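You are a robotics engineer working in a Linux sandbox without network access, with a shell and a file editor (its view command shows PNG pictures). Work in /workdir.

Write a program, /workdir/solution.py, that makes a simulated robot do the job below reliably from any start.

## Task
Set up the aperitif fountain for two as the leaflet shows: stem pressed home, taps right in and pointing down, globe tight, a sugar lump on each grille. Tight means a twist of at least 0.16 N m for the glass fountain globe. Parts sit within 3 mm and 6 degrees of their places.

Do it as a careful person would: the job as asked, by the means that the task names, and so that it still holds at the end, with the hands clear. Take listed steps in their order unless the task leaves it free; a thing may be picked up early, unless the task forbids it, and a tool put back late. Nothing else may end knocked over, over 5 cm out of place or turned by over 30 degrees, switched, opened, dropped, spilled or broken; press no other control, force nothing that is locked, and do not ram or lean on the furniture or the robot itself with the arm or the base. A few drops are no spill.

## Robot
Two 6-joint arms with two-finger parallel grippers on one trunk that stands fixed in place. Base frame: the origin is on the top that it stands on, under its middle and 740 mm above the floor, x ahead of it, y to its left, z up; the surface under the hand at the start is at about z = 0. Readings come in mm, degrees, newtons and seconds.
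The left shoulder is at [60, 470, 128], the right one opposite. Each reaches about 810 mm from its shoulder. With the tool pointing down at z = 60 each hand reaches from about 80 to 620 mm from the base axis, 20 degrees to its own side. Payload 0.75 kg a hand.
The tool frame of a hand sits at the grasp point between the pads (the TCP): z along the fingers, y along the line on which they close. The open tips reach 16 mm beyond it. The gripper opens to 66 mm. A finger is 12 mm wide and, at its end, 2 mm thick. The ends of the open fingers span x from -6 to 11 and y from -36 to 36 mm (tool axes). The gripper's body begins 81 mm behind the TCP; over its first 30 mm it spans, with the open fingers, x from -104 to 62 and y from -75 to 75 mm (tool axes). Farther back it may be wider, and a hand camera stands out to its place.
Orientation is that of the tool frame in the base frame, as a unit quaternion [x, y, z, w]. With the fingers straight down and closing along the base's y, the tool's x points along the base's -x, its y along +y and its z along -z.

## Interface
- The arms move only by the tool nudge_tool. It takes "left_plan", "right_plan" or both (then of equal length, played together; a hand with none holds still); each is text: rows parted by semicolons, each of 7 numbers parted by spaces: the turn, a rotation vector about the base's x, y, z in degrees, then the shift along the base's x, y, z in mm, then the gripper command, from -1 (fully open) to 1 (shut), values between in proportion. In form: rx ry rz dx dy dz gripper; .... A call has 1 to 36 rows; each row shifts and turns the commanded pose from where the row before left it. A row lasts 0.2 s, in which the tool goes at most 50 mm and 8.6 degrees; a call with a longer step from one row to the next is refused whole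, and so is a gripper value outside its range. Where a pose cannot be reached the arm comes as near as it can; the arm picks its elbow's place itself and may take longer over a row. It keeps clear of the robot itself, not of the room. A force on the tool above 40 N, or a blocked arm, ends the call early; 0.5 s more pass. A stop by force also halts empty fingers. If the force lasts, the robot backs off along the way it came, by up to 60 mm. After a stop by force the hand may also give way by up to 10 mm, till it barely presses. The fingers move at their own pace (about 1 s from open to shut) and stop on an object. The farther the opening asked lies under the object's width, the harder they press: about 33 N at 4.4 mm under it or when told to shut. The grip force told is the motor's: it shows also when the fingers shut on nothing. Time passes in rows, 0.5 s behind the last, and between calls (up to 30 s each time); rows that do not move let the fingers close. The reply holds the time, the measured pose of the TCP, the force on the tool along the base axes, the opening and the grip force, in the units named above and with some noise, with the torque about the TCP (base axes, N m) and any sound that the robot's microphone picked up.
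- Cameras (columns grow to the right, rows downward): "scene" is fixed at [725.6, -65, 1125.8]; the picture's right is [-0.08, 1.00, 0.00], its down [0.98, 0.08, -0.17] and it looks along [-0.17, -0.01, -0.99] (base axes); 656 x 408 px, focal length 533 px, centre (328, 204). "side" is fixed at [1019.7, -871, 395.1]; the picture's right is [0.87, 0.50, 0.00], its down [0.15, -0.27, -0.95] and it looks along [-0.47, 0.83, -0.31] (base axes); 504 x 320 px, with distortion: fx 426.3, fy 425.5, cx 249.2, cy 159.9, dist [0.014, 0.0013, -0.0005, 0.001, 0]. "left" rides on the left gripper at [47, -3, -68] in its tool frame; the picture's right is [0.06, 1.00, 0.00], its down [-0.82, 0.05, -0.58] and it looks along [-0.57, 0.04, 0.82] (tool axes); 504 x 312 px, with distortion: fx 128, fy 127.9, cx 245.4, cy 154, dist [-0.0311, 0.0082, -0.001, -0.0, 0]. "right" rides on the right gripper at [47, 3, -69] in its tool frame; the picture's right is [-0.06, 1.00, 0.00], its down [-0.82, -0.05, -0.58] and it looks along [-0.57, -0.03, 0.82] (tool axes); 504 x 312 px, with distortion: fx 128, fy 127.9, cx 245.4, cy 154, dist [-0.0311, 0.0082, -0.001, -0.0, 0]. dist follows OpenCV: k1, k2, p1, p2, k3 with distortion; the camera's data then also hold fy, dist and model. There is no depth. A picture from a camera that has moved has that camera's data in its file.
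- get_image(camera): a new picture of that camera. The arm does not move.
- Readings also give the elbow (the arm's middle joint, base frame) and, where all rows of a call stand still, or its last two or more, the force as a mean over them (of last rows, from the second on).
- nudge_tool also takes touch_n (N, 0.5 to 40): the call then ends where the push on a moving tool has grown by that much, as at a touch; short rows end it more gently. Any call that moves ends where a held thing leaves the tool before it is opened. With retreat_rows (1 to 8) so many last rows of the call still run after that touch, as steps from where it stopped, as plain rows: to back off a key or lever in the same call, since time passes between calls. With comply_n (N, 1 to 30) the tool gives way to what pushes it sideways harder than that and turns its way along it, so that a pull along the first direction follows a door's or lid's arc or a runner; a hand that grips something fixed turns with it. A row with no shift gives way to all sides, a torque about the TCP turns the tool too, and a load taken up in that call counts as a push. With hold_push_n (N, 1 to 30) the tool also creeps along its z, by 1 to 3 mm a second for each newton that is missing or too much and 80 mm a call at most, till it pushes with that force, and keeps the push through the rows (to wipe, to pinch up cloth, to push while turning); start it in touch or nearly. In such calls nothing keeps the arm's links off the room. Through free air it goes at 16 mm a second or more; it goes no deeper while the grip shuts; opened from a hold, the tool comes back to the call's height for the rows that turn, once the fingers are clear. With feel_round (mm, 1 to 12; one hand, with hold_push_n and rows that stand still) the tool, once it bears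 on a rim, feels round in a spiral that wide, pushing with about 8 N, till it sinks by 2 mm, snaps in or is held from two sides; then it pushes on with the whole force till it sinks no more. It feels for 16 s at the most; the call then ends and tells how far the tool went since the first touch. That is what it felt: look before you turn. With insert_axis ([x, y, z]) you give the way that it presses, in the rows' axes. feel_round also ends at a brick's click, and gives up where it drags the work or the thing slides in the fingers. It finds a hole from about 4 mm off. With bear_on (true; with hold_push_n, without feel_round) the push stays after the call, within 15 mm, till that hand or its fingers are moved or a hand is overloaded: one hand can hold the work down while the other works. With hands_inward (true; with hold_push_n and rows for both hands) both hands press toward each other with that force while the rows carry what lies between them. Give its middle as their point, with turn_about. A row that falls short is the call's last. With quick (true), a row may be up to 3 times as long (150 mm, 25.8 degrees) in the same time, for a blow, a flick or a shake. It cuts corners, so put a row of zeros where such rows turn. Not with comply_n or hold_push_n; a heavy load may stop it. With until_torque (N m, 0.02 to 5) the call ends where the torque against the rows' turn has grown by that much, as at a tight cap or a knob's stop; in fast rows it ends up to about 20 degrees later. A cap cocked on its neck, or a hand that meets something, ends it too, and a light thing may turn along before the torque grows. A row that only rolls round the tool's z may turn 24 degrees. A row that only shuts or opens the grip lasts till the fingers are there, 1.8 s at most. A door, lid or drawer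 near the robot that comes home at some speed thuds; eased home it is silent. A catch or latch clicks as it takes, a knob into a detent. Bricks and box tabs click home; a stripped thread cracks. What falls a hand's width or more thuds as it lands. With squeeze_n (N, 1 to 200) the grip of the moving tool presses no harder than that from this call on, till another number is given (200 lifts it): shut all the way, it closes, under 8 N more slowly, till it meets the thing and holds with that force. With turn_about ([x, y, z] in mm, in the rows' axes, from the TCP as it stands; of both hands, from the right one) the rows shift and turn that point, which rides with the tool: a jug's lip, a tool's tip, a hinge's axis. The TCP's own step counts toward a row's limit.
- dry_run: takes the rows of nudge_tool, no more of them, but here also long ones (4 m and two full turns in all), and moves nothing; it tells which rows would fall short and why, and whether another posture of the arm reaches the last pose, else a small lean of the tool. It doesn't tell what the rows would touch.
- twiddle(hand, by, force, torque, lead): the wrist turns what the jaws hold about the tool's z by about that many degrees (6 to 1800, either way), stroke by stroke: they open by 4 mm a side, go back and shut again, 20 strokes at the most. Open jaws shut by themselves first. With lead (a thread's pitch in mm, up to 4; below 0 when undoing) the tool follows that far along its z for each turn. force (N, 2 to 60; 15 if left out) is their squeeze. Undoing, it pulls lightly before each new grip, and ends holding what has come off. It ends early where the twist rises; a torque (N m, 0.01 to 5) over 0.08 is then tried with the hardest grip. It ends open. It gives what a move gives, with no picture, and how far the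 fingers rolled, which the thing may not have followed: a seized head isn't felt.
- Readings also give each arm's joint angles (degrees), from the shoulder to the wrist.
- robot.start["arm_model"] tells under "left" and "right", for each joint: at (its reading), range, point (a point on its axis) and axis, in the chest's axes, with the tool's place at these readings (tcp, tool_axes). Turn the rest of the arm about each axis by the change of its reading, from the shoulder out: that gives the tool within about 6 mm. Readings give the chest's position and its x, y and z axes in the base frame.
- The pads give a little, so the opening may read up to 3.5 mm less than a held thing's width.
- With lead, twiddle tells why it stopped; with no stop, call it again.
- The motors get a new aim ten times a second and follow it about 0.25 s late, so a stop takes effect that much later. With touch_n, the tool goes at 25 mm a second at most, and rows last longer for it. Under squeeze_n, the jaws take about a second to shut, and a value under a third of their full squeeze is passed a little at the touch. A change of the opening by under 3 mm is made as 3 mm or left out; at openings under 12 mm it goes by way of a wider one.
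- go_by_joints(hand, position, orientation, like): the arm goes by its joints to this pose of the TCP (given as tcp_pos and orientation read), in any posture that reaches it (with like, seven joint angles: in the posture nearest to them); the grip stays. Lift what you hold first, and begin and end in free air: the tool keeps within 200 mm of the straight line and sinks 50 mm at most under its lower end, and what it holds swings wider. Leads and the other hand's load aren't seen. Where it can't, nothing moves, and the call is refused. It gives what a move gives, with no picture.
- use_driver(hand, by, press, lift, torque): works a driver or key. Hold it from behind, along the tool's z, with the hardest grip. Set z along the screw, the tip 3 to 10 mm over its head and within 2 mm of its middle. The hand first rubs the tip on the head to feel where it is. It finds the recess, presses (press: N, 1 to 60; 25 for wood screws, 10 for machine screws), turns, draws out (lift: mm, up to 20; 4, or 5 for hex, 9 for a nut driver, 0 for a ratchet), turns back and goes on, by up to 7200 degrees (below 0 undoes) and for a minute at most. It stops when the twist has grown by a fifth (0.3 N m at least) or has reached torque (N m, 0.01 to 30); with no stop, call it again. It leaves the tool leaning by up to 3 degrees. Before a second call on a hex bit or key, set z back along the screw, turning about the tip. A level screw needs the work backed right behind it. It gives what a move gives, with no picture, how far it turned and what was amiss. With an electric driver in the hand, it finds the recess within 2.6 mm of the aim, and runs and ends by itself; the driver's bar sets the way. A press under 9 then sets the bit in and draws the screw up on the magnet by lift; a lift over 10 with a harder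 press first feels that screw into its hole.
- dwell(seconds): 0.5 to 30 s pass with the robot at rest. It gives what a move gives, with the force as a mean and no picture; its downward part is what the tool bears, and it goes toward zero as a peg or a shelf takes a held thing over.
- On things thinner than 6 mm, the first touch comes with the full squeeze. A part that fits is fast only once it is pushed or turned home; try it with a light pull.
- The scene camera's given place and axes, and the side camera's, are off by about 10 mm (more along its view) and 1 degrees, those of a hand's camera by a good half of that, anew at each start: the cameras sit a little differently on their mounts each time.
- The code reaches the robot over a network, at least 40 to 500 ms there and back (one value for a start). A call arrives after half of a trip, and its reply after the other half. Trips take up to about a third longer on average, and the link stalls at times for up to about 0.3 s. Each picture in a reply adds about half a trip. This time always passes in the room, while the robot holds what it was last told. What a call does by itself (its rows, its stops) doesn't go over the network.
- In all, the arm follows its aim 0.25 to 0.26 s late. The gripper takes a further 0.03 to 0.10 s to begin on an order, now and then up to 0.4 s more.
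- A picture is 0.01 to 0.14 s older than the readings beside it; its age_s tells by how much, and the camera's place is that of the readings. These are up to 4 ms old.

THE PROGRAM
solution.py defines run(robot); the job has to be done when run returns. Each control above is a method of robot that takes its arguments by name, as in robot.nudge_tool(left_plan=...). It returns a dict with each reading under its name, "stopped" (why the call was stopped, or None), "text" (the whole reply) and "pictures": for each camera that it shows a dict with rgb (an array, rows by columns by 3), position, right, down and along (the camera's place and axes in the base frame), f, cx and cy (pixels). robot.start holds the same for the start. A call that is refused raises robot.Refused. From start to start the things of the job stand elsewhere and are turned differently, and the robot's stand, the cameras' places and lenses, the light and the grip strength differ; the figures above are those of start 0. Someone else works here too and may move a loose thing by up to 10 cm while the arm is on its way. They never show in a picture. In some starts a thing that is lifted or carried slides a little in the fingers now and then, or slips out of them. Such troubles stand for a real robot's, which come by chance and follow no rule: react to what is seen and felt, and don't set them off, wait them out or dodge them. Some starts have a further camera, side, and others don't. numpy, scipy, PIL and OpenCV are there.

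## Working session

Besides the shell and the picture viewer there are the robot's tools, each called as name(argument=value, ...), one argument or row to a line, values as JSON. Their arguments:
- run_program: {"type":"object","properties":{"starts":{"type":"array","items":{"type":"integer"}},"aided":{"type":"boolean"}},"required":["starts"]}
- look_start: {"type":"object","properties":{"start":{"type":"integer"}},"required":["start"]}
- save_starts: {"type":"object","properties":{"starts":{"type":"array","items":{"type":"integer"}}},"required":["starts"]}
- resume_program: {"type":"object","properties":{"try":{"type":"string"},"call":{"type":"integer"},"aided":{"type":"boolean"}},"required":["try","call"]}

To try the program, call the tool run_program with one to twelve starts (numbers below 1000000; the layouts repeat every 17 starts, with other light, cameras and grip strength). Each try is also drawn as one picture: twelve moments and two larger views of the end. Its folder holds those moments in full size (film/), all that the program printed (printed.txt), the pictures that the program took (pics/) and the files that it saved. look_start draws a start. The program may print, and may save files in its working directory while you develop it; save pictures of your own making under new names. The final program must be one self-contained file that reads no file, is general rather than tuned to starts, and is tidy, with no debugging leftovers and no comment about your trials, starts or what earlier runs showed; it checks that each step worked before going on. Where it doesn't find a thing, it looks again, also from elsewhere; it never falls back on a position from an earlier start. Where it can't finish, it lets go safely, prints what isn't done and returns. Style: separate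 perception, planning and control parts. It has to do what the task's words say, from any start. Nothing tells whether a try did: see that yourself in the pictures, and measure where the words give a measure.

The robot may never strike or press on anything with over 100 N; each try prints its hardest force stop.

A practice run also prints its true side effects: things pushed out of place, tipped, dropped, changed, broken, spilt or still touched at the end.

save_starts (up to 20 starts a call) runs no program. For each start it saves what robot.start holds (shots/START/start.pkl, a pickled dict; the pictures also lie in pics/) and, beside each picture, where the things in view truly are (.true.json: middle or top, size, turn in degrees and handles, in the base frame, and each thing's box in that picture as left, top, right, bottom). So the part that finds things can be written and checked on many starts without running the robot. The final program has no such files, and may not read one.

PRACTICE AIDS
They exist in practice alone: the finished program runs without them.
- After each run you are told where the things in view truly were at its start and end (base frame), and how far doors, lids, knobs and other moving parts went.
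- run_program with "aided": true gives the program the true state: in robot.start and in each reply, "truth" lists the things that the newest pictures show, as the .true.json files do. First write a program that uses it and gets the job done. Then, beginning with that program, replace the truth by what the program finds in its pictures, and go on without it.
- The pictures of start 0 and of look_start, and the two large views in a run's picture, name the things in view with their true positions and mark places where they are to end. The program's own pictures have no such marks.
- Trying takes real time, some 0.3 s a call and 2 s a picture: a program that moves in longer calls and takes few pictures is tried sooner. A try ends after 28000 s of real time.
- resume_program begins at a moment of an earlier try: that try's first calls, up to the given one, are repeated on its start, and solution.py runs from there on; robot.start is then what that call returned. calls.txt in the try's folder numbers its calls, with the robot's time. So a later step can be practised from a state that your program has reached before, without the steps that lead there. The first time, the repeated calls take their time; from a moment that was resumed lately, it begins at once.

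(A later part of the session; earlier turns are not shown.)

```bash
cd /workdir && cat src/12_job.py
```

```text
class Scout:
    """Brings the cameras to where they show what has to be known."""

    PARTS = (GRILLE, GRILLE, STEM, GLOBE, TAP, TAP, GLASS, GLASS, LUMP, LUMP, KEY, KEY)     # the plainest first
    GUESSED = [3, 3, 4, 8, 8, 8]

    def __init__(self, robot):
        self.robot = robot
        self.room = Room(robot.start)
        self.hands = {}
        self.hands.update((side, Hand(robot, self.room, side, self.hands)) for side in SIDES)
        self.plinth, self.parts, self.seats = None, [], []

    def photograph(self, camera):
        data = self.robot.get_image(camera=camera)["pictures"][camera]
        self.room.read_camera(camera, data)
        return Picture(camera, data)

    def look(self, camera, bodies=None):
        picture = self.photograph(camera)
        self.room.see(picture, bodies)
        return picture

    def park(self, *sides):
        for hand in (self.hands[side] for side in sides):
            if np.abs(hand.linkage.joints - Hand.PARKED).max() > 10:
                hand.travel(Hand.PARKED + hand.linkage.offsets)

    def view(self, side, point, reach, earlier=(), **options):
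        """Brings a hand's camera to see a point; gives its line of sight."""
        posture, line = plan_view(self.room, side, point, reach, earlier, **options)
        if posture is None:
            raise Trouble(f"the {side} camera finds no place to look from")
        self.hands[side].travel(posture)
        return line

    def outlooks(self):
        """Pictures of the whole table: from the fixed camera, then from above one area after the other."""
        self.park(*SIDES)
        yield self.look("scene")
        for x, y in itertools.product((560, 370), (330, -330, 110, -110)):
            side = SIDES[int(y < 0)]
            self.park(OTHER[side])
            self.view(side, np.array([x, y, 0.0]), 230)
            yield self.look(side)

    def loose(self, kind=None):
        """The parts that are not in a seat."""
        seated = [seat.part for seat in self.seats]
        return [part for part in self.parts if part not in seated and kind in (None, part.kind)]

    def survey(self):
        """Moves the arms out of the view, and finds all that lies on the table."""
        room = self.room
        for hand in self.hands.values():
            hand.command_directly(Hand.PARKED)
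        for side in SIDES:
            if not any(room.calibrate_mount(self.photograph(side)) for _ in range(3)):
                raise Trouble(f"the {side} camera does not show its fingers")
        picture = self.photograph("scene")
        finder = Finder(room, picture)
        room.front = finder.table_front()
        for kind, pose in finder.flat_things(BOARDS, 2):
            room.add(kind, pose, ROUGHLY_FLAT)
        self.plinth = room.add(PLINTH, np.eye(4), ROUGHLY_FLAT)
        self.find_plinth(itertools.chain([picture], self.outlooks()))
        for side in SIDES:
            self.look(side)
        finder = Finder(room, picture)
        leaflet = finder.leaflet()
        if leaflet is not None:
            room.add(LEAFLET, leaflet, np.zeros(6))
        room.clutter = finder.clutter()
        self.parts = [room.add(kind, np.eye(4), np.zeros(6)) for kind in self.PARTS]
        self.guess_parts(picture)

    def find_plinth(self, pictures):
        """Finds the plinth in one of some pictures: anywhere while it is bare, else near where it was."""
        plinth, former, laden = self.plinth, self.plinth.pose(), any(seat.part for seat in self.seats)
        for picture in pictures:
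            plinth.known = False
            finder = Finder(self.room, picture)
            for pose in [finder.moved(plinth)] if laden else [pose for _, pose in finder.flat_things([PLINTH], 1)]:
                plinth.reset(None, pose, [6, 6, *ROUGHLY_FLAT[2:]] if laden else ROUGHLY_FLAT)
                plinth.known = True
                self.room.see(picture)
                if picture.matches[plinth] > 0.45 and picture.inside(picture.project(apply(plinth.pose(), plinth.shape.hull))).mean() > 0.8:
                    return
                plinth.reset(None, former, ROUGHLY_FLAT)
            plinth.known = laden
        raise Trouble("the plinth is nowhere to be seen")

    def guess_parts(self, picture, first=None, shunned=()):
        """Assigns the parts that have not been seen from close by to what a picture shows."""
        unsure = sorted((part for part in self.loose() if not part.inspected), key=lambda part: part is not first)
        for part in unsure:
            part.known = False
        finder = Finder(self.room, picture)
        for part in unsure:
            pose = finder.part(part.kind, shunned if part is first else ())
            if pose is not None:
                self.room.lay(part, pose, self.GUESSED)

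    def fit(self, part, views, tumbled=False):
        """Fits a part that lies about where it is believed to be; tells whether it is there."""
        part.known = False
        views = [(picture, [b for b in blockers if b[0] is not part.shape]) for picture, blockers in views]
        pose, match, _ = fit_lying(part.kind, self.room.under(part.middle()), views, 12, tumbled)
        part.known, part.inspected = True, match > part.kind.least_match and tinge(part.kind, pose, views) > 0.4
        if part.inspected:
            self.room.lay(part, pose, [1.5] * 3 + [3] * 3)
            self.room.see(views[-1][0], [part])
        return part.inspected

    def inspect(self, part):
        """Looks at a part from close by and from two sides; gives the pictures."""
        room, side, size = self.room, SIDES[int(part.middle()[1] < 0)], part.shape.radius
        landmark, lines, taken = room.landmark(part.middle()), [Z] * part.shape.glassy, []
        self.park(OTHER[side])
        part.known = False
        room.suspect.append((Balls(room.under(part.middle())[None], np.array([min(2 * size, 110)])), np.eye(4)))
        for _ in range(2):
            lines.append(self.view(side, part.middle(), 80 + 1.1 * size, lines, but=part))
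            picture = self.look(side)
            taken.append((picture, inverse(landmark.pose()) @ picture.pose, room.blockers(side)))
        for picture, pose, _ in taken:
            picture.pose = landmark.pose() @ pose
        views = [(picture, blockers) for picture, _, blockers in taken]
        if self.fit(part, views, tumbled=True):
            for other in self.loose():
                if other.known and not other.inspected and norm(other.middle() - part.middle()) < 40 + size + other.shape.radius:
                    self.fit(other, views)
                    other.inspected = False
        return taken[0][0]

    def locate(self, part):
        """Makes sure of where a loose part is, and seeks it all over the table if it is not where it was."""
        outlooks, shunned = self.outlooks(), []
        for _ in range(16):
            if part.known:
                close_up, spot = self.inspect(part), part.middle()
                if part.inspected:
                    return self.room.suspect.clear()
                shunned.append(spot)
                part.known = False
                pose = Finder(self.room, close_up).part(part.kind, shunned[:-1], spot) if len(shunned) % 2 else None
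            else:
                picture = next(outlooks, None)
                if picture is None:
                    break
                if picture.camera == "scene":
                    self.guess_parts(picture, part, shunned)
                pose = None if part.known else Finder(self.room, picture).part(part.kind, shunned)
            if pose is not None:
                self.room.lay(part, pose, self.GUESSED)
        raise Trouble(f"a {part.kind.name} is nowhere to be seen")


class Worker(Scout):
    """Takes, carries and fits single things."""

    PECKS = [np.zeros(3), np.zeros(3), *circle(1.2, 5)[[0, 2, 4, 1, 3]], *circle(2.4, 8)[[0, 3, 6, 1, 4, 7, 2, 5]]]

    def grasp(self, part, transfer):
        """Shuts a hand on a part."""
        hand = self.hands[transfer.side]

        def behind(back):
            return part.pose() @ transfer.alike @ transfer.grip @ shift(-back * Z)

        def make_sure():
            part.loosen([0.7] * 3 + [0.5] * 3, shift(part.middle()))
            self.look(hand.side)
            return part.seen()

        self.park(OTHER[hand.side])
        hand.opening = opening_for(transfer.width)
        hand.travel(behind(BACK_OFF))
        if not make_sure():
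            raise Trouble(f"the {part.kind.name} is not where it was")
        hand.glide(behind(18))
        if make_sure():
            hand.settle(behind(18), 1.3, transfer.middle, np.diag([1, 1, 0.3]) @ inverse(behind(0))[:3, :3])
            hand.glide(behind(0), 6)
            if hand.settle(behind(0), 1.5, transfer.middle, tries=3) < 3.5:
                hand.set_jaws(0, FITS[part.kind].squeeze)
                if abs(hand.tool.gap + 1 - transfer.width) < 3.5:
                    return hand
        hand.set_jaws(opening_for(transfer.width))
        hand.back_off()
        raise Trouble(f"the fingers did not get hold of the {part.kind.name} as planned")

    def take(self, part, transfer):
        """Shuts a hand on a part, which the pads line up and which then goes with them."""
        hand = self.grasp(part, transfer)
        pinch, planned = hand.tool.pose() @ shift(transfer.middle), transfer.grip @ shift(transfer.middle)
        pose = slid(pinch @ inverse(planned), part.pose() @ transfer.alike, pinch)
        part.reset(hand.tool, pose, [1, 0.4, 1, 1.5, 2.5, 1.5], pinch)
        hand.pinch, hand.match = transfer.middle, 0.0
        return hand

    def lift(self, part, transfer):
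        hand = self.take(part, transfer)
        hand.weight = FITS[part.kind].weight
        hand.glide(shift(transfer.lift) @ hand.tool.pose(), 14, free=False)
        self.check_hold(hand, part)
        return hand

    def check_hold(self, hand, part, across=False):
        """Sees how a part lies in the fingers, where it may have slid; gives the pictures.

        How far it is from the hand's own camera is best told by the other hand's, which looks across.
        """
        if hand.tool.gap < 3:
            raise Trouble(f"the {part.kind.name} slipped out of the fingers")
        pinch = hand.tool.pose() @ shift(hand.pinch)
        part.loosen([1, 0.1, 1, 0.5, 2, 0.5], pinch)
        pictures = [self.look(hand.side)]
        if across:
            line = part.middle() - place(pictures[0].pose)
            part.loosen([0, 0, 50 / part.shape.radius, 0, 0, 0], frame(place(pinch), line, pinch[:3, 1]))
            pictures.append(self.look(OTHER[hand.side]))
        if not all(picture.shows(part) for picture in pictures) or pictures[0].matches[part] < hand.match - 0.12:
            self.refit_held(hand, part, pictures)
        hand.match = pictures[0].matches[part] if pictures[0].shows(part) else hand.match
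        return pictures

    def refit_held(self, hand, part, pictures):
        """Seeks a part all over the pads, and takes the new fit if it is clearly the better one."""
        pinch = hand.tool.pose() @ shift(hand.pinch)
        for picture in pictures:
            picture.pose = self.room.cameras[picture.camera].pose()
        views = [(picture, self.room.blockers(picture.camera, part)) for picture in pictures]
        pose, match, merit = fit_held(part, pinch, views)
        if match > part.kind.least_match and merit > polish(part.kind, part.pose(), views, STILL)[2] + 0.06:
            part.reset(hand.tool, slid(part.pose(), pose, pinch), [1.5, 0.5, 1.5, 1.5, 3, 1.5], pinch)
            for picture in pictures:
                self.room.see(picture, [part])

    def let_go(self, hand, part, host):
        hand.weight = 0
        hand.relax()
        part.reset(host, part.pose(), [1] * 3 + [2] * 3, shift(part.middle()))
        hand.set_jaws(opening_for(hand.tool.gap + 1, False))
        hand.back_off()

    def put_down(self, hand, part, goal=None):
        """Lays a held part down: in a pose, or else on any free spot."""
        if goal is None:
            goal, alike = plan_laying_down(self.room, hand.side, part)
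            if goal is None:
                raise Trouble(f"there is no room for the {part.kind.name}")
            part.reset(hand.tool, part.pose() @ alike, [1] * 6, shift(part.middle()))
        hand.travel(shift(25 * Z) @ goal @ inverse(part.local), 30)
        self.check_hold(hand, part)
        hand.glide(shift(7 * Z) @ goal @ inverse(part.local), 6)
        hand.press(shift(-6 * Z) @ goal @ inverse(part.local), Z, hand.pinch, 1.5)
        self.let_go(hand, part, self.room.landmark(part.middle()))
        part.inspected = False

    def line_up(self, hand, part, seat, height, aside=0, tolerance=0.7):
        fit = FITS[part.kind]
        weights = (np.eye(3) - 0.75 * np.outer(fit.way, fit.way)) @ inverse(seat.pose())[:3, :3]
        hand.settle(seat.holding(part, height, aside), tolerance, apply(part.local, fit.tip), weights, 5)

    def watch(self, hand, part, seat, lines):
        """Brings the other hand's camera to see the mouth of a seat across some earlier lines of sight."""
        fit = FITS[part.kind]
        mouth = apply(seat.pose(), fit.tip + fit.way * (fit.depth + 8))
        own = mouth - place(self.room.cameras[hand.side].pose())
        lines.append(self.view(OTHER[hand.side], mouth, 115, [seat.way(), (lines or [own])[-1]], keep_off=22, but=part))

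    def measure(self, hand, part):
        """Sees a held part and the plinth with both hands' cameras."""
        pictures = self.check_hold(hand, part, across=True)
        for body in (part, self.plinth):
            if not any(picture.shows(body) for picture in pictures):
                raise Trouble(f"the {body.kind.name} is not where it should be")

    def insert(self, hand, part, seat):
        """Tries places round the likeliest one till a part goes into its seat; tells whether it snapped in."""
        fit, lines = FITS[part.kind], []
        hand.travel(seat.holding(part, fit.depth + HOVER), 30)
        self.check_hold(hand, part)
        hand.glide(seat.holding(part, fit.depth + 11))
        for count, peck in enumerate(apply(frame(np.zeros(3), fit.way, Y), self.PECKS)):
            if count % 4 == 0:
                self.watch(hand, part, seat, lines)
            if count == 0:
                self.measure(hand, part)
                self.line_up(hand, part, seat, fit.depth + 5, tolerance=1.2)
            self.measure(hand, part)
            self.line_up(hand, part, seat, fit.depth + 3, peck)
            hand.press(seat.holding(part, fit.inside - 1.5, peck), seat.way(), apply(part.local, fit.tip), fit.probe, lead=2)
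            if seat.height(part) < fit.inside:
                snapped = self.press_home(hand, part, seat)
                if snapped or seat.height(part) < fit.thread + 4:
                    return snapped
            hand.relax()
            hand.glide(seat.holding(part, fit.depth + 5), 4, free=False)
            self.jolted(seat)
        raise Trouble(f"the {part.kind.name} does not go in")

    def jolted(self, seat):
        """Allows for what a touch may have done to the plinth and to a tap in its socket."""
        self.plinth.loosen([0.5, 0.5, 0, 0, 0, 0.3])
        if seat.host.kind is TAP:
            seat.host.loosen([0.3] * 3 + [0.7] * 3, seat.host.pose())

    def press_home(self, hand, part, seat):
        """Pushes a part to the end of its seat; tells whether it snapped in."""
        fit = FITS[part.kind]
        hand.press(seat.holding(part, -5, seat.aside(part)), seat.way(), apply(part.local, fit.tip), fit.force, lead=3)
        self.jolted(seat)
        return bool(hand.heard)

    def drag(self, transfer):
        """Slides the plinth over the table by its socket, in which it may turn a little."""
        hand, plinth, force = self.take(self.plinth, transfer), self.plinth, 7
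        hand.push_point = hand.pinch
        for _ in range(7):
            before, rest = plinth.pose(), difference(transfer.goal, plinth.pose()) * [1, 1, 0, 0, 0, 1]
            size = max(norm(rest[:2]), 2 * abs(rest[5]))
            if size < 7:
                break
            step = rest * min(1, 25 / size)
            hand.push = force * rest[:3] / size
            hand.glide(nudged(before, step) @ inverse(plinth.local), 8, free=False)
            plinth.loosen([1, 1, 1, 1, 1, 3], plinth.pose() @ shift(32 * Z))
            self.look(hand.side)
            force += 3 * (distance(plinth.pose(), before)[0] < 0.6 * norm(step[:2]))
        hand.relax()
        hand.set_jaws(opening_for(transfer.width))
        plinth.reset(None, frame(place(plinth.pose()) * [1, 1, 0], Z, plinth.pose()[:3, 0]), [4, 4, 0.3, 0.1, 0.1, 4])
        self.look(hand.side)
        hand.back_off()
        self.look(hand.side)

    def stroke(self, hand, seat, start, sweep, limits=None):
        """Turns a hand clockwise about a seat, till the twist passes the limit of a piece of the way.

        Gives the twists that were read, and the postures that lead back.
        """
        axis = seat.pose()
        arc = hand.postures(turn_about(place(axis), axis[:3, 2], -np.arange(0, sweep + 1, 3.0)) @ start)
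        twists = []
        for first in range(1, len(arc) - 2, 3):
            hand.follow(arc[first:first + 3], 18, free=False)
            twists.append(hand.reply[hand.side + "_ft_torque"][2])
            if limits is not None and len(twists) > 1 and np.all(twists[-2:] > limits[len(twists) - 2:len(twists)]):
                break
        hand.relax()
        return np.array(twists), arc[3 * len(twists)::-1]

    def screw(self, globe, seat):
        """Turns the globe down its stud, stroke by stroke, till it resists with more than the twist asked for."""
        poses, _, _, costs = grips(GLOBE)
        at = seat.pose() @ shift(3 * Z)
        plans = {side: plan_stroke(Space(self.room, side, [globe], alone=True), at, poses, costs) for side in SIDES}
        side = max(SIDES, key=lambda side: plans[side][1])
        hand, (grip, sweep) = self.hands[side], plans[side]
        if sweep < 27:
            raise Trouble("no hand can turn the globe")
        self.park(OTHER[side])
        hand.opening = Tool.OPEN
        hand.travel(at @ grip @ shift(-BACK_OFF * Z))
        self.view(OTHER[side], apply(at, 10 * Z), 170, [Z], keep_off=70, but=globe)
        free, turned, tight = [], 0, False
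        while not tight and turned < 2200:
            self.plinth.loosen([1, 1, 0, 0, 0, 1])
            globe.loosen([0.2, 0.2, 1, 0.2, 0.2, 0])
            for camera in SIDES:
                self.look(camera)
            start = seat.pose() @ shift(Z * seat.height(globe)) @ grip
            hand.glide(start, 25)
            hand.settle(start, 1.5)
            if free:
                hand.set_jaws(0, 13 + max(0, turned - 1250) / 40)
            limits = np.quantile(free, 0.3, 0) + TIGHT if free else None
            twists, way_back = self.stroke(hand, seat, start, sweep, limits)
            hand.set_jaws(Tool.OPEN)
            hand.follow(way_back, 30)
            turned += 9 * len(twists) * bool(free)
            tight = bool(free) and np.all(twists[-2:] > limits[len(twists) - 2:len(twists)]) and seat.height(globe) < 2
            if len(twists) == sweep // 9:
                free.append(twists)
        hand.back_off()
        if not tight:
            raise Trouble("the globe does not get tight")


class Job(Worker):
    """Does the steps of the leaflet in their order, checks each, and mends what goes wrong."""

    MOST_TROUBLES, MOST_MENDINGS = 16, 4

    def __init__(self, robot):
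        super().__init__(robot)
        self.plinth_placed = self.reviewed = False

    def prepare(self):
        self.survey()
        for kind, host, places in STEPS:
            self.seats += [Seat(kind, body, local, FITS[kind].thread) for body in self.room.of_kind(host) for local in places]

    def place_plinth(self):
        transfer = plan_plinth(self.room, self.plinth)
        if transfer:
            self.drag(transfer)
        self.plinth_placed = True

    def choose(self, seats):
        """The part that is to go next into one of the open seats of a step, that seat, and the transfer."""
        parts = self.loose(seats[0].kind)
        for part in parts:
            if not part.inspected:
                self.locate(part)
        plans = {(part, seat): plan_seating(self.room, part, part.pose(), seat) for part in parts for seat in seats}
        pairs = min((list(zip(order, seats)) for order in itertools.permutations(parts, len(seats))),
                    key=lambda pairs: sum(min(plans[pair].cost, 20) for pair in pairs))
        part, seat = min(pairs, key=lambda pair: plans[pair].cost)
        return part, seat, plans[part, seat]

    def fill(self, part, seat, transfer):
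        """Takes a part to a seat, or lays it down where that is easier next time."""
        part.inspected = False
        detour = plan_detour(self.room, part, seat) if transfer.cost > 6 else transfer
        if detour.cost < transfer.cost - 2:
            return self.put_down(self.lift(part, detour), part, detour.goal)
        if not transfer.side:
            raise Trouble(f"no hand can take the {part.kind.name} to its place")
        hand = self.lift(part, transfer)
        seat.part = None
        cost, _, alike = plan_leaving(self.room, hand.side, part, seat.pose()[None], approach(seat))
        if cost > transfer.cost + 5:
            return self.put_down(hand, part)
        sweep = 0
        if part.kind is GLOBE:
            grip, sweep = plan_stroke(Space(self.room, hand.side, alone=True), seat.pose(), inverse(part.local)[None], np.zeros(1))
            alike = inverse(grip @ part.local) if sweep else alike
        part.reset(hand.tool, part.pose() @ alike, [1, 0.4, 1, 1, 2, 1], hand.tool.pose() @ shift(hand.pinch))
        snapped = self.insert(hand, part, seat)
        if sweep > 8:
            hand.push = -2 * Z
            self.stroke(hand, seat, hand.tool.pose(), min(sweep, 45))
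        self.let_go(hand, part, seat.host)
        seat.part, part.inspected = part, True
        self.confirm(seat, snapped)

    def confirm(self, seat, snapped=False):
        """Checks from several sides how a part sits; the seat is done if it sits as it should."""
        part, fit, lines = seat.part, FITS[seat.kind], []
        lengthwise, tilt, spin = (0.3, 0.3, 0.3) if snapped else (2.5 if fit.force > 5 or fit.thread else 0.4, 1, 2.5)
        sigma = np.where([*fit.way, *fit.way], [lengthwise] * 3 + [spin] * 3, [fit.play] * 3 + [tilt] * 3)
        part.reset(seat.host, seat.pose() @ shift(fit.way * seat.unscrewed), sigma, seat.pose())
        sightings, seat.done = 0, False
        for count, side in enumerate(SIDES * 2):
            if count > 1:
                lines.append(self.view(side, part.middle(), 100 + part.shape.radius, [Z, *lines], keep_off=22, but=part))
            sightings += self.look(side).shows(part)
            if sightings > 1 and seat.holds(part):
                break
        if not sightings:
            seat.part, part.known, part.inspected = None, False, False
        seat.done = bool(sightings) and seat.holds(part) and not seat.unscrewed

    def review(self):
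        """Looks over the fountain from both sides, and checks again each part that does not show in its place."""
        seats, pictures, lines = [seat for seat in self.seats if seat.done], [], [Z]
        for seat in seats:
            seat.part.loosen([1.2, 0, 0, 0, 0, 0] if seat.kind is TAP else np.array([1, 1, 0.3, 1, 1, 2]) * FITS[seat.kind].play, seat.pose())
        for side in SIDES:
            self.park(OTHER[side])
            lines.append(self.view(side, apply(self.plinth.pose(), 130 * Z), 170, lines, keep_off=30))
            pictures.append(self.look(side))
        for seat in reversed(seats):
            if not (any(picture.shows(seat.part) for picture in pictures) and seat.holds(seat.part)):
                if not any(other.part and other.rests_on(seat) for other in self.seats):
                    self.confirm(seat)
        self.reviewed = True

    def mend(self, seat):
        """Goes on with a part that is in its seat but not home."""
        part, fit = seat.part, FITS[seat.kind]
        if seat.unscrewed and seat.holds(part):
            self.screw(part, seat)
            seat.unscrewed, seat.done = 0, True
            return
        seat.mendings += 1
        if seat.mendings > self.MOST_MENDINGS:
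            raise Trouble(f"the {part.kind.name} does not sit right")
        within = seat.height(part) < fit.inside and fit.force > 5 and norm(seat.aside(part)) < 3
        way = seat.way() * (3 if within else fit.depth + 9)
        transfer = plan_either(self.room, part, part.pose(), seat.pose()[None], way, way)
        if not transfer.side:
            raise Trouble(f"no hand can get at the {part.kind.name}")
        if not within:
            transfer.cost = min(transfer.cost, 6)
            return self.fill(part, seat, transfer)
        hand = self.take(part, transfer)
        snapped = self.press_home(hand, part, seat)
        self.let_go(hand, part, seat.host)
        self.confirm(seat, snapped)

    def empty(self, hand):
        """Lays down what a hand holds, or notes where it may have fallen."""
        hand.relax()
        part = self.room.held_by(hand.side)
        if part and hand.tool.gap < 3:
            self.room.lay(part, shift(self.room.under(part.middle())) @ lying_poses(part.kind, 360)[0], self.GUESSED)
            hand.weight, self.reviewed = 0, False
        elif part is self.plinth:
            self.let_go(hand, part, None)
        elif part:
            self.park(OTHER[hand.side])
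            seat = min((seat for seat in self.seats if seat.kind is part.kind), key=lambda seat: norm(seat.offset(part)))
            if norm(seat.offset(part)) < norm(approach(seat)):
                hand.glide(shift(approach(seat) - seat.way() * seat.height(part)) @ hand.tool.pose(), 6, free=False)
            self.put_down(hand, part)

    def recover(self):
        """Empties the hands, takes them out of the way, and sees whether the plinth is where it was."""
        for hand in self.hands.values():
            self.empty(hand)
        self.park(*SIDES)
        self.plinth.loosen([3, 3, 0, 0, 0, 1.5])
        if self.look("scene").matches[self.plinth] < 0.5:
            self.find_plinth(self.outlooks())

    def advance(self):
        """Does the next thing that is to be done; tells whether there was any."""
        undone = [seat for seat in self.seats if not seat.done]
        seats = [seat for seat in undone if seat.kind is undone[0].kind]
        begun = [seat for seat in seats if seat.part]
        if not self.plinth_placed:
            self.place_plinth()
        elif not self.reviewed and not begun and all(seat.kind is GLOBE for seat in seats):
            self.review()
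        elif seats:
            self.reviewed = self.reviewed and seats[0].kind is GLOBE and not begun
            self.mend(begun[0]) if begun else self.fill(*self.choose(seats))
        else:
            return False
        return True

    def withdraw(self):
        """Leaves with empty hands: what cannot be laid on a free spot is lowered where it is."""
        for hand in self.hands.values():
            with contextlib.suppress(Trouble):
                self.empty(hand)
            part = self.room.held_by(hand.side)
            with contextlib.suppress(Trouble):
                if part:
                    hand.press(shift(-Z * apply(part.pose(), part.shape.hull)[:, 2].min()) @ hand.tool.pose(), Z, hand.pinch, 1.5, lead=8)
                    self.let_go(hand, part, None)
        for side in SIDES:
            with contextlib.suppress(Trouble):
                self.park(side)

    def run(self):
        troubled = False
        for _ in range(self.MOST_TROUBLES):
            try:
                if not self.seats:
                    self.prepare()
                elif troubled:
                    self.recover()
                while self.advance():
                    pass
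                break
            except Trouble as trouble:
                print(f"Trouble: {trouble}.")
                troubled = True
        self.withdraw()
        undone = [seat.kind.name for seat in self.seats if not seat.done] if self.seats else ["everything"]
        print("Not done: " + ", ".join(undone) + "." if undone else "The fountain is set up.")


def run(robot):
    Job(robot).run()
```

```bash
cd /workdir && cat src/10_grasp.py src/11_hand.py
```

```text
PAD_X = 2.0         # the middle of the pads along the tool's x
HOVER = 19.0        # how far before the mouth of its seat a carried part first stops
BACK_OFF = 38.0     # how far behind a grip the open hand begins and ends


def opening_for(width, taking=True):
    return min(width + (15 if taking else 8), Tool.OPEN)


@functools.cache
def grips(kind):
    """The ways to take a thing: TCP poses in its axes, the widths held, the pinches' middles, and costs."""
    turns = (turn(Z, [0, 180])[:, None] @ turn(Y, np.arange(0, 360, 10))).reshape(-1, 4, 4)
    found = []
    for (middle, axis, width, cost), depth in itertools.product(kind.pinches, (3, 7, 11)):
        poses = frame(middle, axis, Z if abs(axis[2]) < 0.7 else X) @ turn(X, 90) @ turns @ shift([-PAD_X, 0, -depth])
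        for gap, back, needed in ((width + 3.5, 0, 0), *((opening_for(width), back, 1.5) for back in (0, 10, 22))):
            balls = gripper_balls(gap)
            room = kind.shape.clearance(apply(poses @ shift(-back * Z), balls[:, :3])) - balls[:, 3]
            poses = poses[np.all(room > needed + (balls[:, 4] > 2) * 3, 1)]
        found.extend((pose, width, middle, cost + (depth - 3) ** 2 / 130) for pose in poses)
    return [np.array(column) for column in zip(*found)]


class Stop:
    """Tool poses at which a thing might be taken or left, each with the ways to and from it."""

    def __init__(self, space, poses, way, taking, watched=None):
        """poses has a row for each grip; way is the thing's shift to or from there, watched a point to keep in view."""
        self.space, self.taking = space, taking
        self.joints = space.postures(np.stack([poses, poses @ shift(-BACK_OFF * Z), shift(way) @ poses]))
        self.costs = np.max(space.strain(self.joints) * np.array([1, 0.7, 0.7])[:, None, None], 0)
        if watched is not None:
            aside = angle_between(apply(inverse(poses), watched) - EYE, GAZE)
            self.costs += np.clip((aside - 36) / 10, 0, 1.5)

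    def best(self, row, width, least_slack=0):
        """The cost and the column of the best pose in a row that keeps clear of everything."""
        columns = np.argsort(self.costs[row])[:80]
        there, behind, under_way = self.joints[:, row, columns]
        opened = self.space.slack(np.stack([there, (2 * there + behind) / 3, behind]), opening_for(width, self.taking)).min(0)
        slack = np.minimum(opened, self.space.slack(under_way, width))
        costs = np.where(slack > least_slack, self.costs[row, columns] + np.square(np.maximum(7 - slack, 0) / 6), np.inf)
        return costs.min(), columns[costs.argmin()]


@dataclasses.dataclass
class Transfer:
    """How one hand takes a thing to a goal. The thing's axes are first changed to alike ones."""
    cost: float
    side: str = None
    alike: np.ndarray = None
    grip: np.ndarray = None     # the TCP in the thing's axes
    middle: np.ndarray = None   # the point between the pads, in the tool's axes
    width: float = None
    goal: np.ndarray = None
    lift: np.ndarray = None     # the thing's first shift


def plan_transfer(space, kind, pose, goals, way, lift=45 * Z, limit=np.inf):
    """The best way for one arm to take a thing from its pose to one of some goals, which it nears from way."""
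    poses, widths, middles, costs = grips(kind)
    ends = (goals[:, None] @ kind.alike).reshape(-1, 4, 4)
    take = Stop(space, pose @ kind.alike @ poses[:, None], lift, True)
    leave = Stop(space, ends @ poses[:, None], way, False, apply(goals[0], FITS[kind].tip) if len(goals) == 1 else None)
    least = costs + take.costs.min(1) + leave.costs.min(1)
    best = Transfer(limit)
    for row in np.argsort(least):
        if least[row] >= best.cost - 0.15:
            break
        taking, variant = take.best(row, widths[row])
        if costs[row] + taking + leave.costs[row].min() < best.cost:
            leaving, end = leave.best(row, widths[row])
            if costs[row] + taking + leaving < best.cost:
                turned = kind.alike[end % len(kind.alike)]
                best = Transfer(costs[row] + taking + leaving, space.side, kind.alike[variant] @ inverse(turned),
                                turned @ poses[row], apply(inverse(poses[row]), middles[row]), widths[row],
                                goals[end // len(kind.alike)], lift)
    return best


def plan_either(room, part, pose, goals, way, lift=45 * Z):
    """The best transfer of a part from a pose to one of some goals, by either hand."""
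    best = Transfer(np.inf)
    for side in SIDES:
        plan = plan_transfer(Space(room, side, [part], alone=True), part.kind, pose, goals, way, lift, best.cost)
        best = plan if plan.side else best
    return best


def approach(seat):
    return seat.way() * (FITS[seat.kind].depth + HOVER)


def plan_seating(room, part, pose, seat):
    return plan_either(room, part, pose, seat.pose()[None], approach(seat))


def plan_leaving(room, side, part, goals, way):
    """The best of some goals for a part as it lies in a hand: the cost, the goal, and the part's alike axes for it."""
    kind, space = part.kind, Space(room, side, alone=True)
    ends = (goals[:, None] @ kind.alike).reshape(-1, 4, 4)
    watched = apply(goals[0], FITS[kind].tip) if len(goals) == 1 else None
    cost, end = Stop(space, (ends @ inverse(part.local))[None], way, False, watched).best(0, space.tool.gap + 1, -1)
    return cost, goals[end // len(kind.alike)], inverse(kind.alike[end % len(kind.alike)])


def free_spots(room, part):
    """Spots on the table or a board with room for a part, near each arm and between them."""
    grid = GRID[::3, ::3]
    grid = grid + Z * room.ground(grid)[..., None]
    free = (grid[..., 0] > 200) & (grid[..., 0] < room.front - 60)
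    free &= cv2.morphologyEx(grid[..., 2], cv2.MORPH_GRADIENT, disc(1)) == 0
    for shape, pose in room.clutter + [(body.shape, body.pose()) for body in room.bodies if body is not part and body.known]:
        for height in (7, 35):
            free[free] = shape.clearance(apply(inverse(pose), grid[free] + height * Z)) > 6
    roomy = 3 * CELL * cv2.distanceTransform(free.astype(np.uint8), cv2.DIST_L2, 5) - part.shape.radius
    merit = np.minimum(roomy, 40) + 3 * np.minimum(roomy, 8)
    return np.array([grid.reshape(-1, 3)[(merit - norm(grid - wish) / 8).argmax()]
                     for wish in ([450, 330, 0], [450, -330, 0], [370, 130, 0], [370, -130, 0])])


def plan_laying_down(room, side, part):
    """A pose on a free spot for a held part, firmly lying if that can be, and the part's alike axes for it."""
    spots = shift(free_spots(room, part))[:, None]
    for ups in (part.kind.rests, part.kind.ups, [part.pose()[2, :3]]):
        goals = (spots @ lying_poses(part.kind, 20, ups)).reshape(-1, 4, 4)
        cost, goal, alike = plan_leaving(room, side, part, goals, 25 * Z)
        if cost < 12:
            return goal, alike
    return None, None


def plan_detour(room, part, seat):
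    """A transfer that lays a part down elsewhere or otherwise, so that a hand can then take it to a seat."""
    best = Transfer(np.inf)
    for spot in sorted(free_spots(room, part), key=lambda spot: norm(spot - part.middle())):
        for rest in shift(spot) @ lying_poses(part.kind, 45, part.kind.rests):
            plan = plan_either(room, part, part.pose(), rest[None], 25 * Z)
            if plan.cost < best.cost:
                plan.cost += plan_seating(room, part, rest, seat).cost
                best = plan if plan.cost < best.cost else best
        if best.cost < 4:
            break
    return best


def awkwardness(room, poses):
    """How hard it is for the arms to work at the two ends of the plinth, for each of some poses of it."""
    bearings = np.arange(-110, 111, 20)
    slants = turn(Z, bearings)[:, None] @ turn(Y, [214, 225, 236]) @ HALF_TURN[:, None, None]
    tools = (HALF_TURN @ shift([RING_X, 0, 135]))[:, None, None, None] @ slants
    past_the_stem = np.square(np.maximum(np.abs(bearings) - 90, 0) / 20)[:, None]
    ends = []
    for side in SIDES:
        space = Space(room, side, [body for body in room.bodies if body.kind is not LEAFLET], alone=True)
        joints = space.postures(poses[:, None, None, None, None] @ tools)
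        strain = space.strain(joints) + past_the_stem
        chosen = strain <= np.minimum(np.partition(strain.min(2), 2, axis=2)[:, :, None, 2:3], 6)
        strain[chosen] += np.square(np.maximum(7 - space.slack(joints[chosen], 30, most=7), 0) / 4)
        ends.append(np.minimum(np.where(chosen, strain, np.inf).min((2, 3)), 6).mean(2))
    left, right = ends
    return np.minimum((left + right[:, ::-1]).min(1), np.minimum(left, right).sum(1) + 3.5)


def plan_plinth(room, plinth):
    """A transfer that slides the plinth, as little as will do, to where the arms work well on it; None if it may stay."""
    steps = np.array(list(itertools.product(range(-60, 21, 20), range(-60, 61, 15), [0], [0], [0], range(-60, 61, 12))), float)
    outline = np.column_stack([rounded(250, 120, (45, 29)), np.full(28, 4)])
    rim = np.vstack([along(a, b, 8) for a, b in zip(outline, np.roll(outline, 1, 0))])
    obstacles = Space(room, "left", [plinth], alone=True).obstacles

    def clearance(step):
        points = apply(nudged(plinth.pose(), step), np.vstack([rim, rim + 14 * Z]))
        return min(shape.clearance(apply(inverse(pose), points)).min() for shape, pose in obstacles)

    wanted = min(clearance(np.zeros(6)) - 1, 10)
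    steps = np.array([step for step in steps if all(clearance(share * step) > wanted for share in (1, 0.66, 0.33))])
    goals = nudged(plinth.pose(), steps)
    far = (norm(steps[:, :2]) > 43) | (np.abs(steps[:, 5]) > 24)
    for i in np.argsort(awkwardness(room, goals) + 0.4 * steps.any(1) + 1.5 * far + norm(steps) / 120)[:40]:
        if not steps[i].any():
            break
        plan = plan_either(room, plinth, plinth.pose(), goals[[i]], 0 * Z, 0 * Z)
        if plan.cost < 4:
            return plan
    return None


def plan_stroke(space, pose, choices, costs):
    """The longest turn, clockwise about the z of a pose, that one of some grips allows.

    Gives that grip as it is at the beginning, and the angle.
    """
    step, count = 6, 60
    turned = turn(Z, -step * np.arange(count)) @ choices[:, None]
    joints = space.postures(pose @ turned)
    good = space.strain(joints) < 1.3
    good[good] = space.slack(joints[good], Tool.OPEN) > 5
    onward = good & np.roll(good, -1, 1) & (np.abs(np.roll(joints, -1, 1) - joints).max(2) < 3 * step)
    runs = np.cumprod([np.roll(onward, -i, 1) for i in range(20)], 0)
    strains = np.minimum(space.strain(joints), 9)
    merit = sum(run * (1 - 0.4 * np.roll(strains, -i, 1)) for i, run in enumerate(runs)) - 8 * costs[:, None]
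    row, first = np.unravel_index(merit.argmax(), merit.shape)
    return turned[row, first], step * runs[:, row, first].sum()


# ======================================================================================
# Control
# ======================================================================================

class Trouble(Exception):
    """A step did not go as planned."""


class Hand:
    """Drives one arm and its gripper.

    Friction gives each joint some play: the command has to lead by a certain angle before the joint
    follows. That lead is known roughly for either direction and is learned from every free move.
    The joints are springs, so a further lead makes the hand push.
    """

    PARKED = np.array([0, -20, 100, 0, 90, 0.0])
    PLAY = np.array([0.14, 0.78, 0.42, 0.2, 0.22, 0.3])
    STIFFNESS = np.array([170, 270, 400, 62, 65, 10]) * RAD * 1000   # N mm for each degree

    def __init__(self, robot, room, side, pair):
        self.robot, self.room, self.side, self.pair = robot, room, side, pair
        self.tool = room.tools[side]
        self.linkage = self.tool.parent
        self.arm = self.linkage.arm
        self.command, self.command_sure = self.linkage.joints, False
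        self.opening = Tool.OPEN
        self.pinch = np.zeros(3)                        # the point between the pads at which it holds
        self.match = 0.0                                # how well its camera has shown what it holds
        self.heard = ""
        self.learned = np.zeros((2, 6))
        self.weight = 0.0                               # of what it carries, in N
        self.push = np.zeros(3)                         # the force that it is to exert ...
        self.push_point = np.zeros(3)                   # ... at this point in the tool's axes
        self.reply = robot.start

    def levers(self, joints, point):
        """How a point in the tool's axes moves with each joint, in mm for a radian, as columns."""
        motions = self.arm.joint_twists(joints) / RAD
        return motions[:3] + np.cross(motions[3:].T, apply(self.arm.tcp(joints), point)).T

    def leads(self, joints):
        """The leads at which the joints begin to move down and up, as two rows."""
        forearm, wrist, tcp = (self.levers(joints, p)[2] / 1000 for p in (
            apply(inverse(self.arm.tcp(joints)), place(self.arm.links(joints)[2])), -Z * self.arm.tool, np.zeros(3)))
        sag = forearm * [0, 1.2, 0, 0, 0, 0] + wrist * [0, 1.3, 0.3, 0, 0, 0] + tcp * [0, 1.0, 0.6, 2.7, 1.0, 0]
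        play = self.PLAY + np.abs(sag) * [0, 0.3, 0.3, 0, 0, 0]
        load = self.push @ self.levers(joints, self.push_point) + self.weight * tcp * 1000
        return sag + load / self.STIFFNESS + np.outer([-1, 1], play) + self.learned

    def note(self, reply):
        """Takes in a reply; tells whether the robot stopped early, after which it commands both arms to where they are."""
        self.reply = reply
        self.heard += str(reply.get("heard", ""))
        self.room.read(reply)
        for hand in self.pair.values() if reply["stopped"] else ():
            hand.command, hand.command_sure = hand.linkage.joints, False
        if "left the tool" in reply["text"]:
            raise Trouble(f"what the {self.side} hand held slipped out of it")
        if "out of reach" in reply["text"]:
            self.command_directly(self.linkage.joints)
            raise Trouble(f"the {self.side} hand cannot reach that far")
        return bool(reply["stopped"])

    def command_directly(self, joints):
        """Lets the robot itself go to a posture, which also tells its exact command."""
        pose = self.arm.tcp(joints)
        self.command, self.command_sure = joints, False
        with contextlib.suppress(self.robot.Refused):
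            self.command_sure = not self.note(self.robot.go_by_joints(
                hand=self.side, position=place(pose).tolist(), like=np.insert(joints, 2, 0).tolist(),
                orientation=Rotation.from_matrix(pose[:3, :3]).as_quat().tolist()))

    def send(self, commands, **options):
        """Plays joint commands, one a row; tells whether the robot stopped early."""
        commands = np.vstack([self.command, commands])
        poses = self.arm.tcp(commands)
        far, turned = distance(poses[1:], poses[:-1])
        parts = 1 + np.maximum(far / 46, turned / 8).astype(int)
        commands = np.vstack([np.linspace(a, b, n + 1)[1:] for a, b, n in zip(commands, commands[1:], parts)])
        grip = 1 - 2 * self.opening / Tool.OPEN
        for first in range(0, len(commands), 36):
            poses = self.arm.tcp(np.vstack([self.command, commands[first:first + 36]]))
            rows = np.roll(difference(poses[1:], poses[:-1]), 3, 1)
            plan = "; ".join(" ".join(f"{value:.4f}" for value in (*row, grip)) for row in rows)
            try:
                reply = self.robot.nudge_tool(**{self.side + "_plan": plan}, **options)
            except self.robot.Refused as refusal:
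                raise Trouble(f"the robot refused a move ({refusal})") from None
            if self.note(reply):
                return True
            self.command = commands[first:first + 36][-1]
        return False

    def follow(self, path, speed, free=True, **options):
        """Moves the true joints along a path at that many mm a row, easing in and out.

        After a free move the command eases back into the play, so that the joints do not creep on.
        """
        start = self.linkage.joints
        path = np.vstack([start, np.asarray(path) - self.linkage.offsets])
        poses = self.arm.tcp(path)
        lengths = np.maximum(distance(poses[1:], poses[:-1])[0], norm(np.diff(path, axis=0) * [9, 9, 7, 5, 5, 4]))
        marks = np.concatenate([[0], np.cumsum(lengths + 1e-6)])
        count = 1 + int(marks[-1] / speed + 0.7)
        paces = np.minimum(1, np.minimum(np.arange(count) + 1, count - np.arange(count)) / 2.5)
        targets = np.stack([np.interp(np.cumsum(paces) / paces.sum() * marks[-1], marks, q) for q in path.T], 1)
        down, up = self.leads(start)
        lean = np.clip((self.command - start - down) / np.maximum(up - down, 0.1), 0, 1)
        commands, run = [], np.zeros(6)
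        for target, step in zip(targets, np.diff(np.vstack([start, targets]), axis=0)):
            lean = np.clip(lean + step / 0.04, 0, 1)
            run = np.where(run * step > 0, run + step, step)
            down, up = self.leads(target)
            commands.append(target + down + lean * (up - down))
        aim = commands[-1]
        if free:
            commands += [aim, aim, aim + (0.5 - lean) * (up - down) * [0, 0.6, 0.5, 0, 0, 0]]
        stopped = self.send(commands, **options)
        if free and not stopped:
            self._learn(aim, run)
        return stopped

    def _learn(self, aim, run):
        """Moves the leads of the direction in which each joint last ran toward those that it needed."""
        surplus = np.clip(aim - self.linkage.joints - self.leads(self.linkage.joints), -0.7, 0.7)
        news = np.where(np.outer([-1, 1], run) > 0.1, surplus * [0.35, 0.5, 0.3, 0.2, 0.2, 0.2], 0)
        self.learned += news + 0.4 * news[::-1]
        middle, half = self.learned.mean(0), np.diff(self.learned, axis=0)[0] / 2
        self.learned = middle + np.outer([-1, 1], np.clip(half, -0.5 * self.PLAY, 0.6 * self.PLAY))

    def postures(self, poses):
        """The true joint angles that bring the true TCP to each of some poses in turn."""
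        like = self.linkage.joints + self.linkage.offsets
        path = self.arm.nearest(inverse(self.linkage.stand) @ poses @ inverse(self.linkage.rest @ self.tool.local), like)
        if not np.abs(np.diff(np.vstack([like, path]), axis=0)).max() < 25:
            raise Trouble(f"the {self.side} hand cannot reach that far")
        return path

    def glide(self, goal, speed=12, **options):
        """Moves the TCP straight to a pose."""
        now = self.tool.pose()
        far, turned = distance(goal, now)
        shares = np.linspace(0, 1, 2 + int(far / 8 + turned / 3))[1:]
        return self.follow(self.postures(nudged(now, np.outer(shares, difference(goal, now)))), speed, **options)

    def travel(self, goal, speed=40):
        """Goes round all that is in the way to a pose of the TCP, or to a posture."""
        space = Space(self.room, self.side)
        posture = goal if goal.ndim == 1 else space.postures(goal)
        path = None if np.isnan(posture[0]) else space.route(posture, max(self.tool.gap, self.opening))
        if path is None:
            raise Trouble(f"the {self.side} hand finds no way")
        if self.follow(path, speed) or f"{self.side} forearm leant" in self.reply["text"]:
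            raise Trouble(f"the {self.side} arm met something on its way")
        if not self.command_sure and space.slack(posture, self.tool.gap, True) > 15:
            self.command_directly(self.command)

    def settle(self, goal, tolerance, point=np.zeros(3), weights=np.eye(3), tries=4):
        """Corrects the pose till a point in the tool's axes misses by less than the tolerance; gives the miss.

        The shoulder, which has most play, is left out of corrections that hardly need it.
        """
        for left in range(tries, -1, -1):
            now, joints = self.tool.pose(), self.linkage.joints + self.linkage.offsets
            miss = np.concatenate([weights @ (apply(goal, point) - apply(now, point)), 0.4 * difference(goal, now)[3:]])
            if norm(miss) < tolerance or not left:
                return norm(miss)
            rows = np.vstack([weights @ self.levers(joints, point) * RAD, 0.4 * self.arm.joint_twists(joints)[3:] / RAD])
            step = np.linalg.solve(rows.T @ rows + 0.002 * np.eye(6), rows.T @ miss)
            rows[:, 1] = 0
            without = np.linalg.solve(rows.T @ rows + 0.002 * np.eye(6), rows.T @ miss)
            if self.follow([joints + (without if norm(rows @ without - miss) < 0.6 * tolerance else step)], 6):
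                raise Trouble(f"the {self.side} hand met something")

    def press(self, goal, way, point, most, force=0.0, lead=2.5):
        """Feels its way to a pose from the side of way, pushing harder where it sticks, up to some force.

        It ends early at a sound. Gives how far a point in the tool's axes still is from its goal.
        """
        def height():
            return (apply(self.tool.pose(), point) - apply(goal, point)) @ way

        self.push_point, self.heard, gap = point, "", self.tool.gap
        for _ in range(30):
            before = height()
            if before < 0.3 or self.heard:
                break
            self.push = -force * way
            if self.glide(shift(way * (before - lead)) @ goal, 3, free=False) or abs(self.tool.gap - gap) > 2.5:
                raise Trouble(f"what the {self.side} hand pressed came loose in its fingers")
            if before - height() < 0.6:
                if force >= most:
                    break
                force = min(force + max(1.5, most / 6), most)
        return height()

    def back_off(self):
        self.glide(self.tool.pose() @ shift(-BACK_OFF * Z), 8, free=False)

    def relax(self):
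        """Stops pushing and stays where it is."""
        self.push = np.zeros(3)
        easy = self.linkage.joints + self.leads(self.linkage.joints).mean(0)
        self.send([(self.command + easy) / 2, easy])

    def set_jaws(self, opening, squeeze=200):
        self.opening = opening
        self.send([self.command], squeeze_n=squeeze)
        for _ in range(3):
            if opening < 1 and self.reply[self.side + "_gripper_force"] > 1 or abs(self.tool.gap - opening) < 2.5:
                break
            self.send([self.command] * 2)
```

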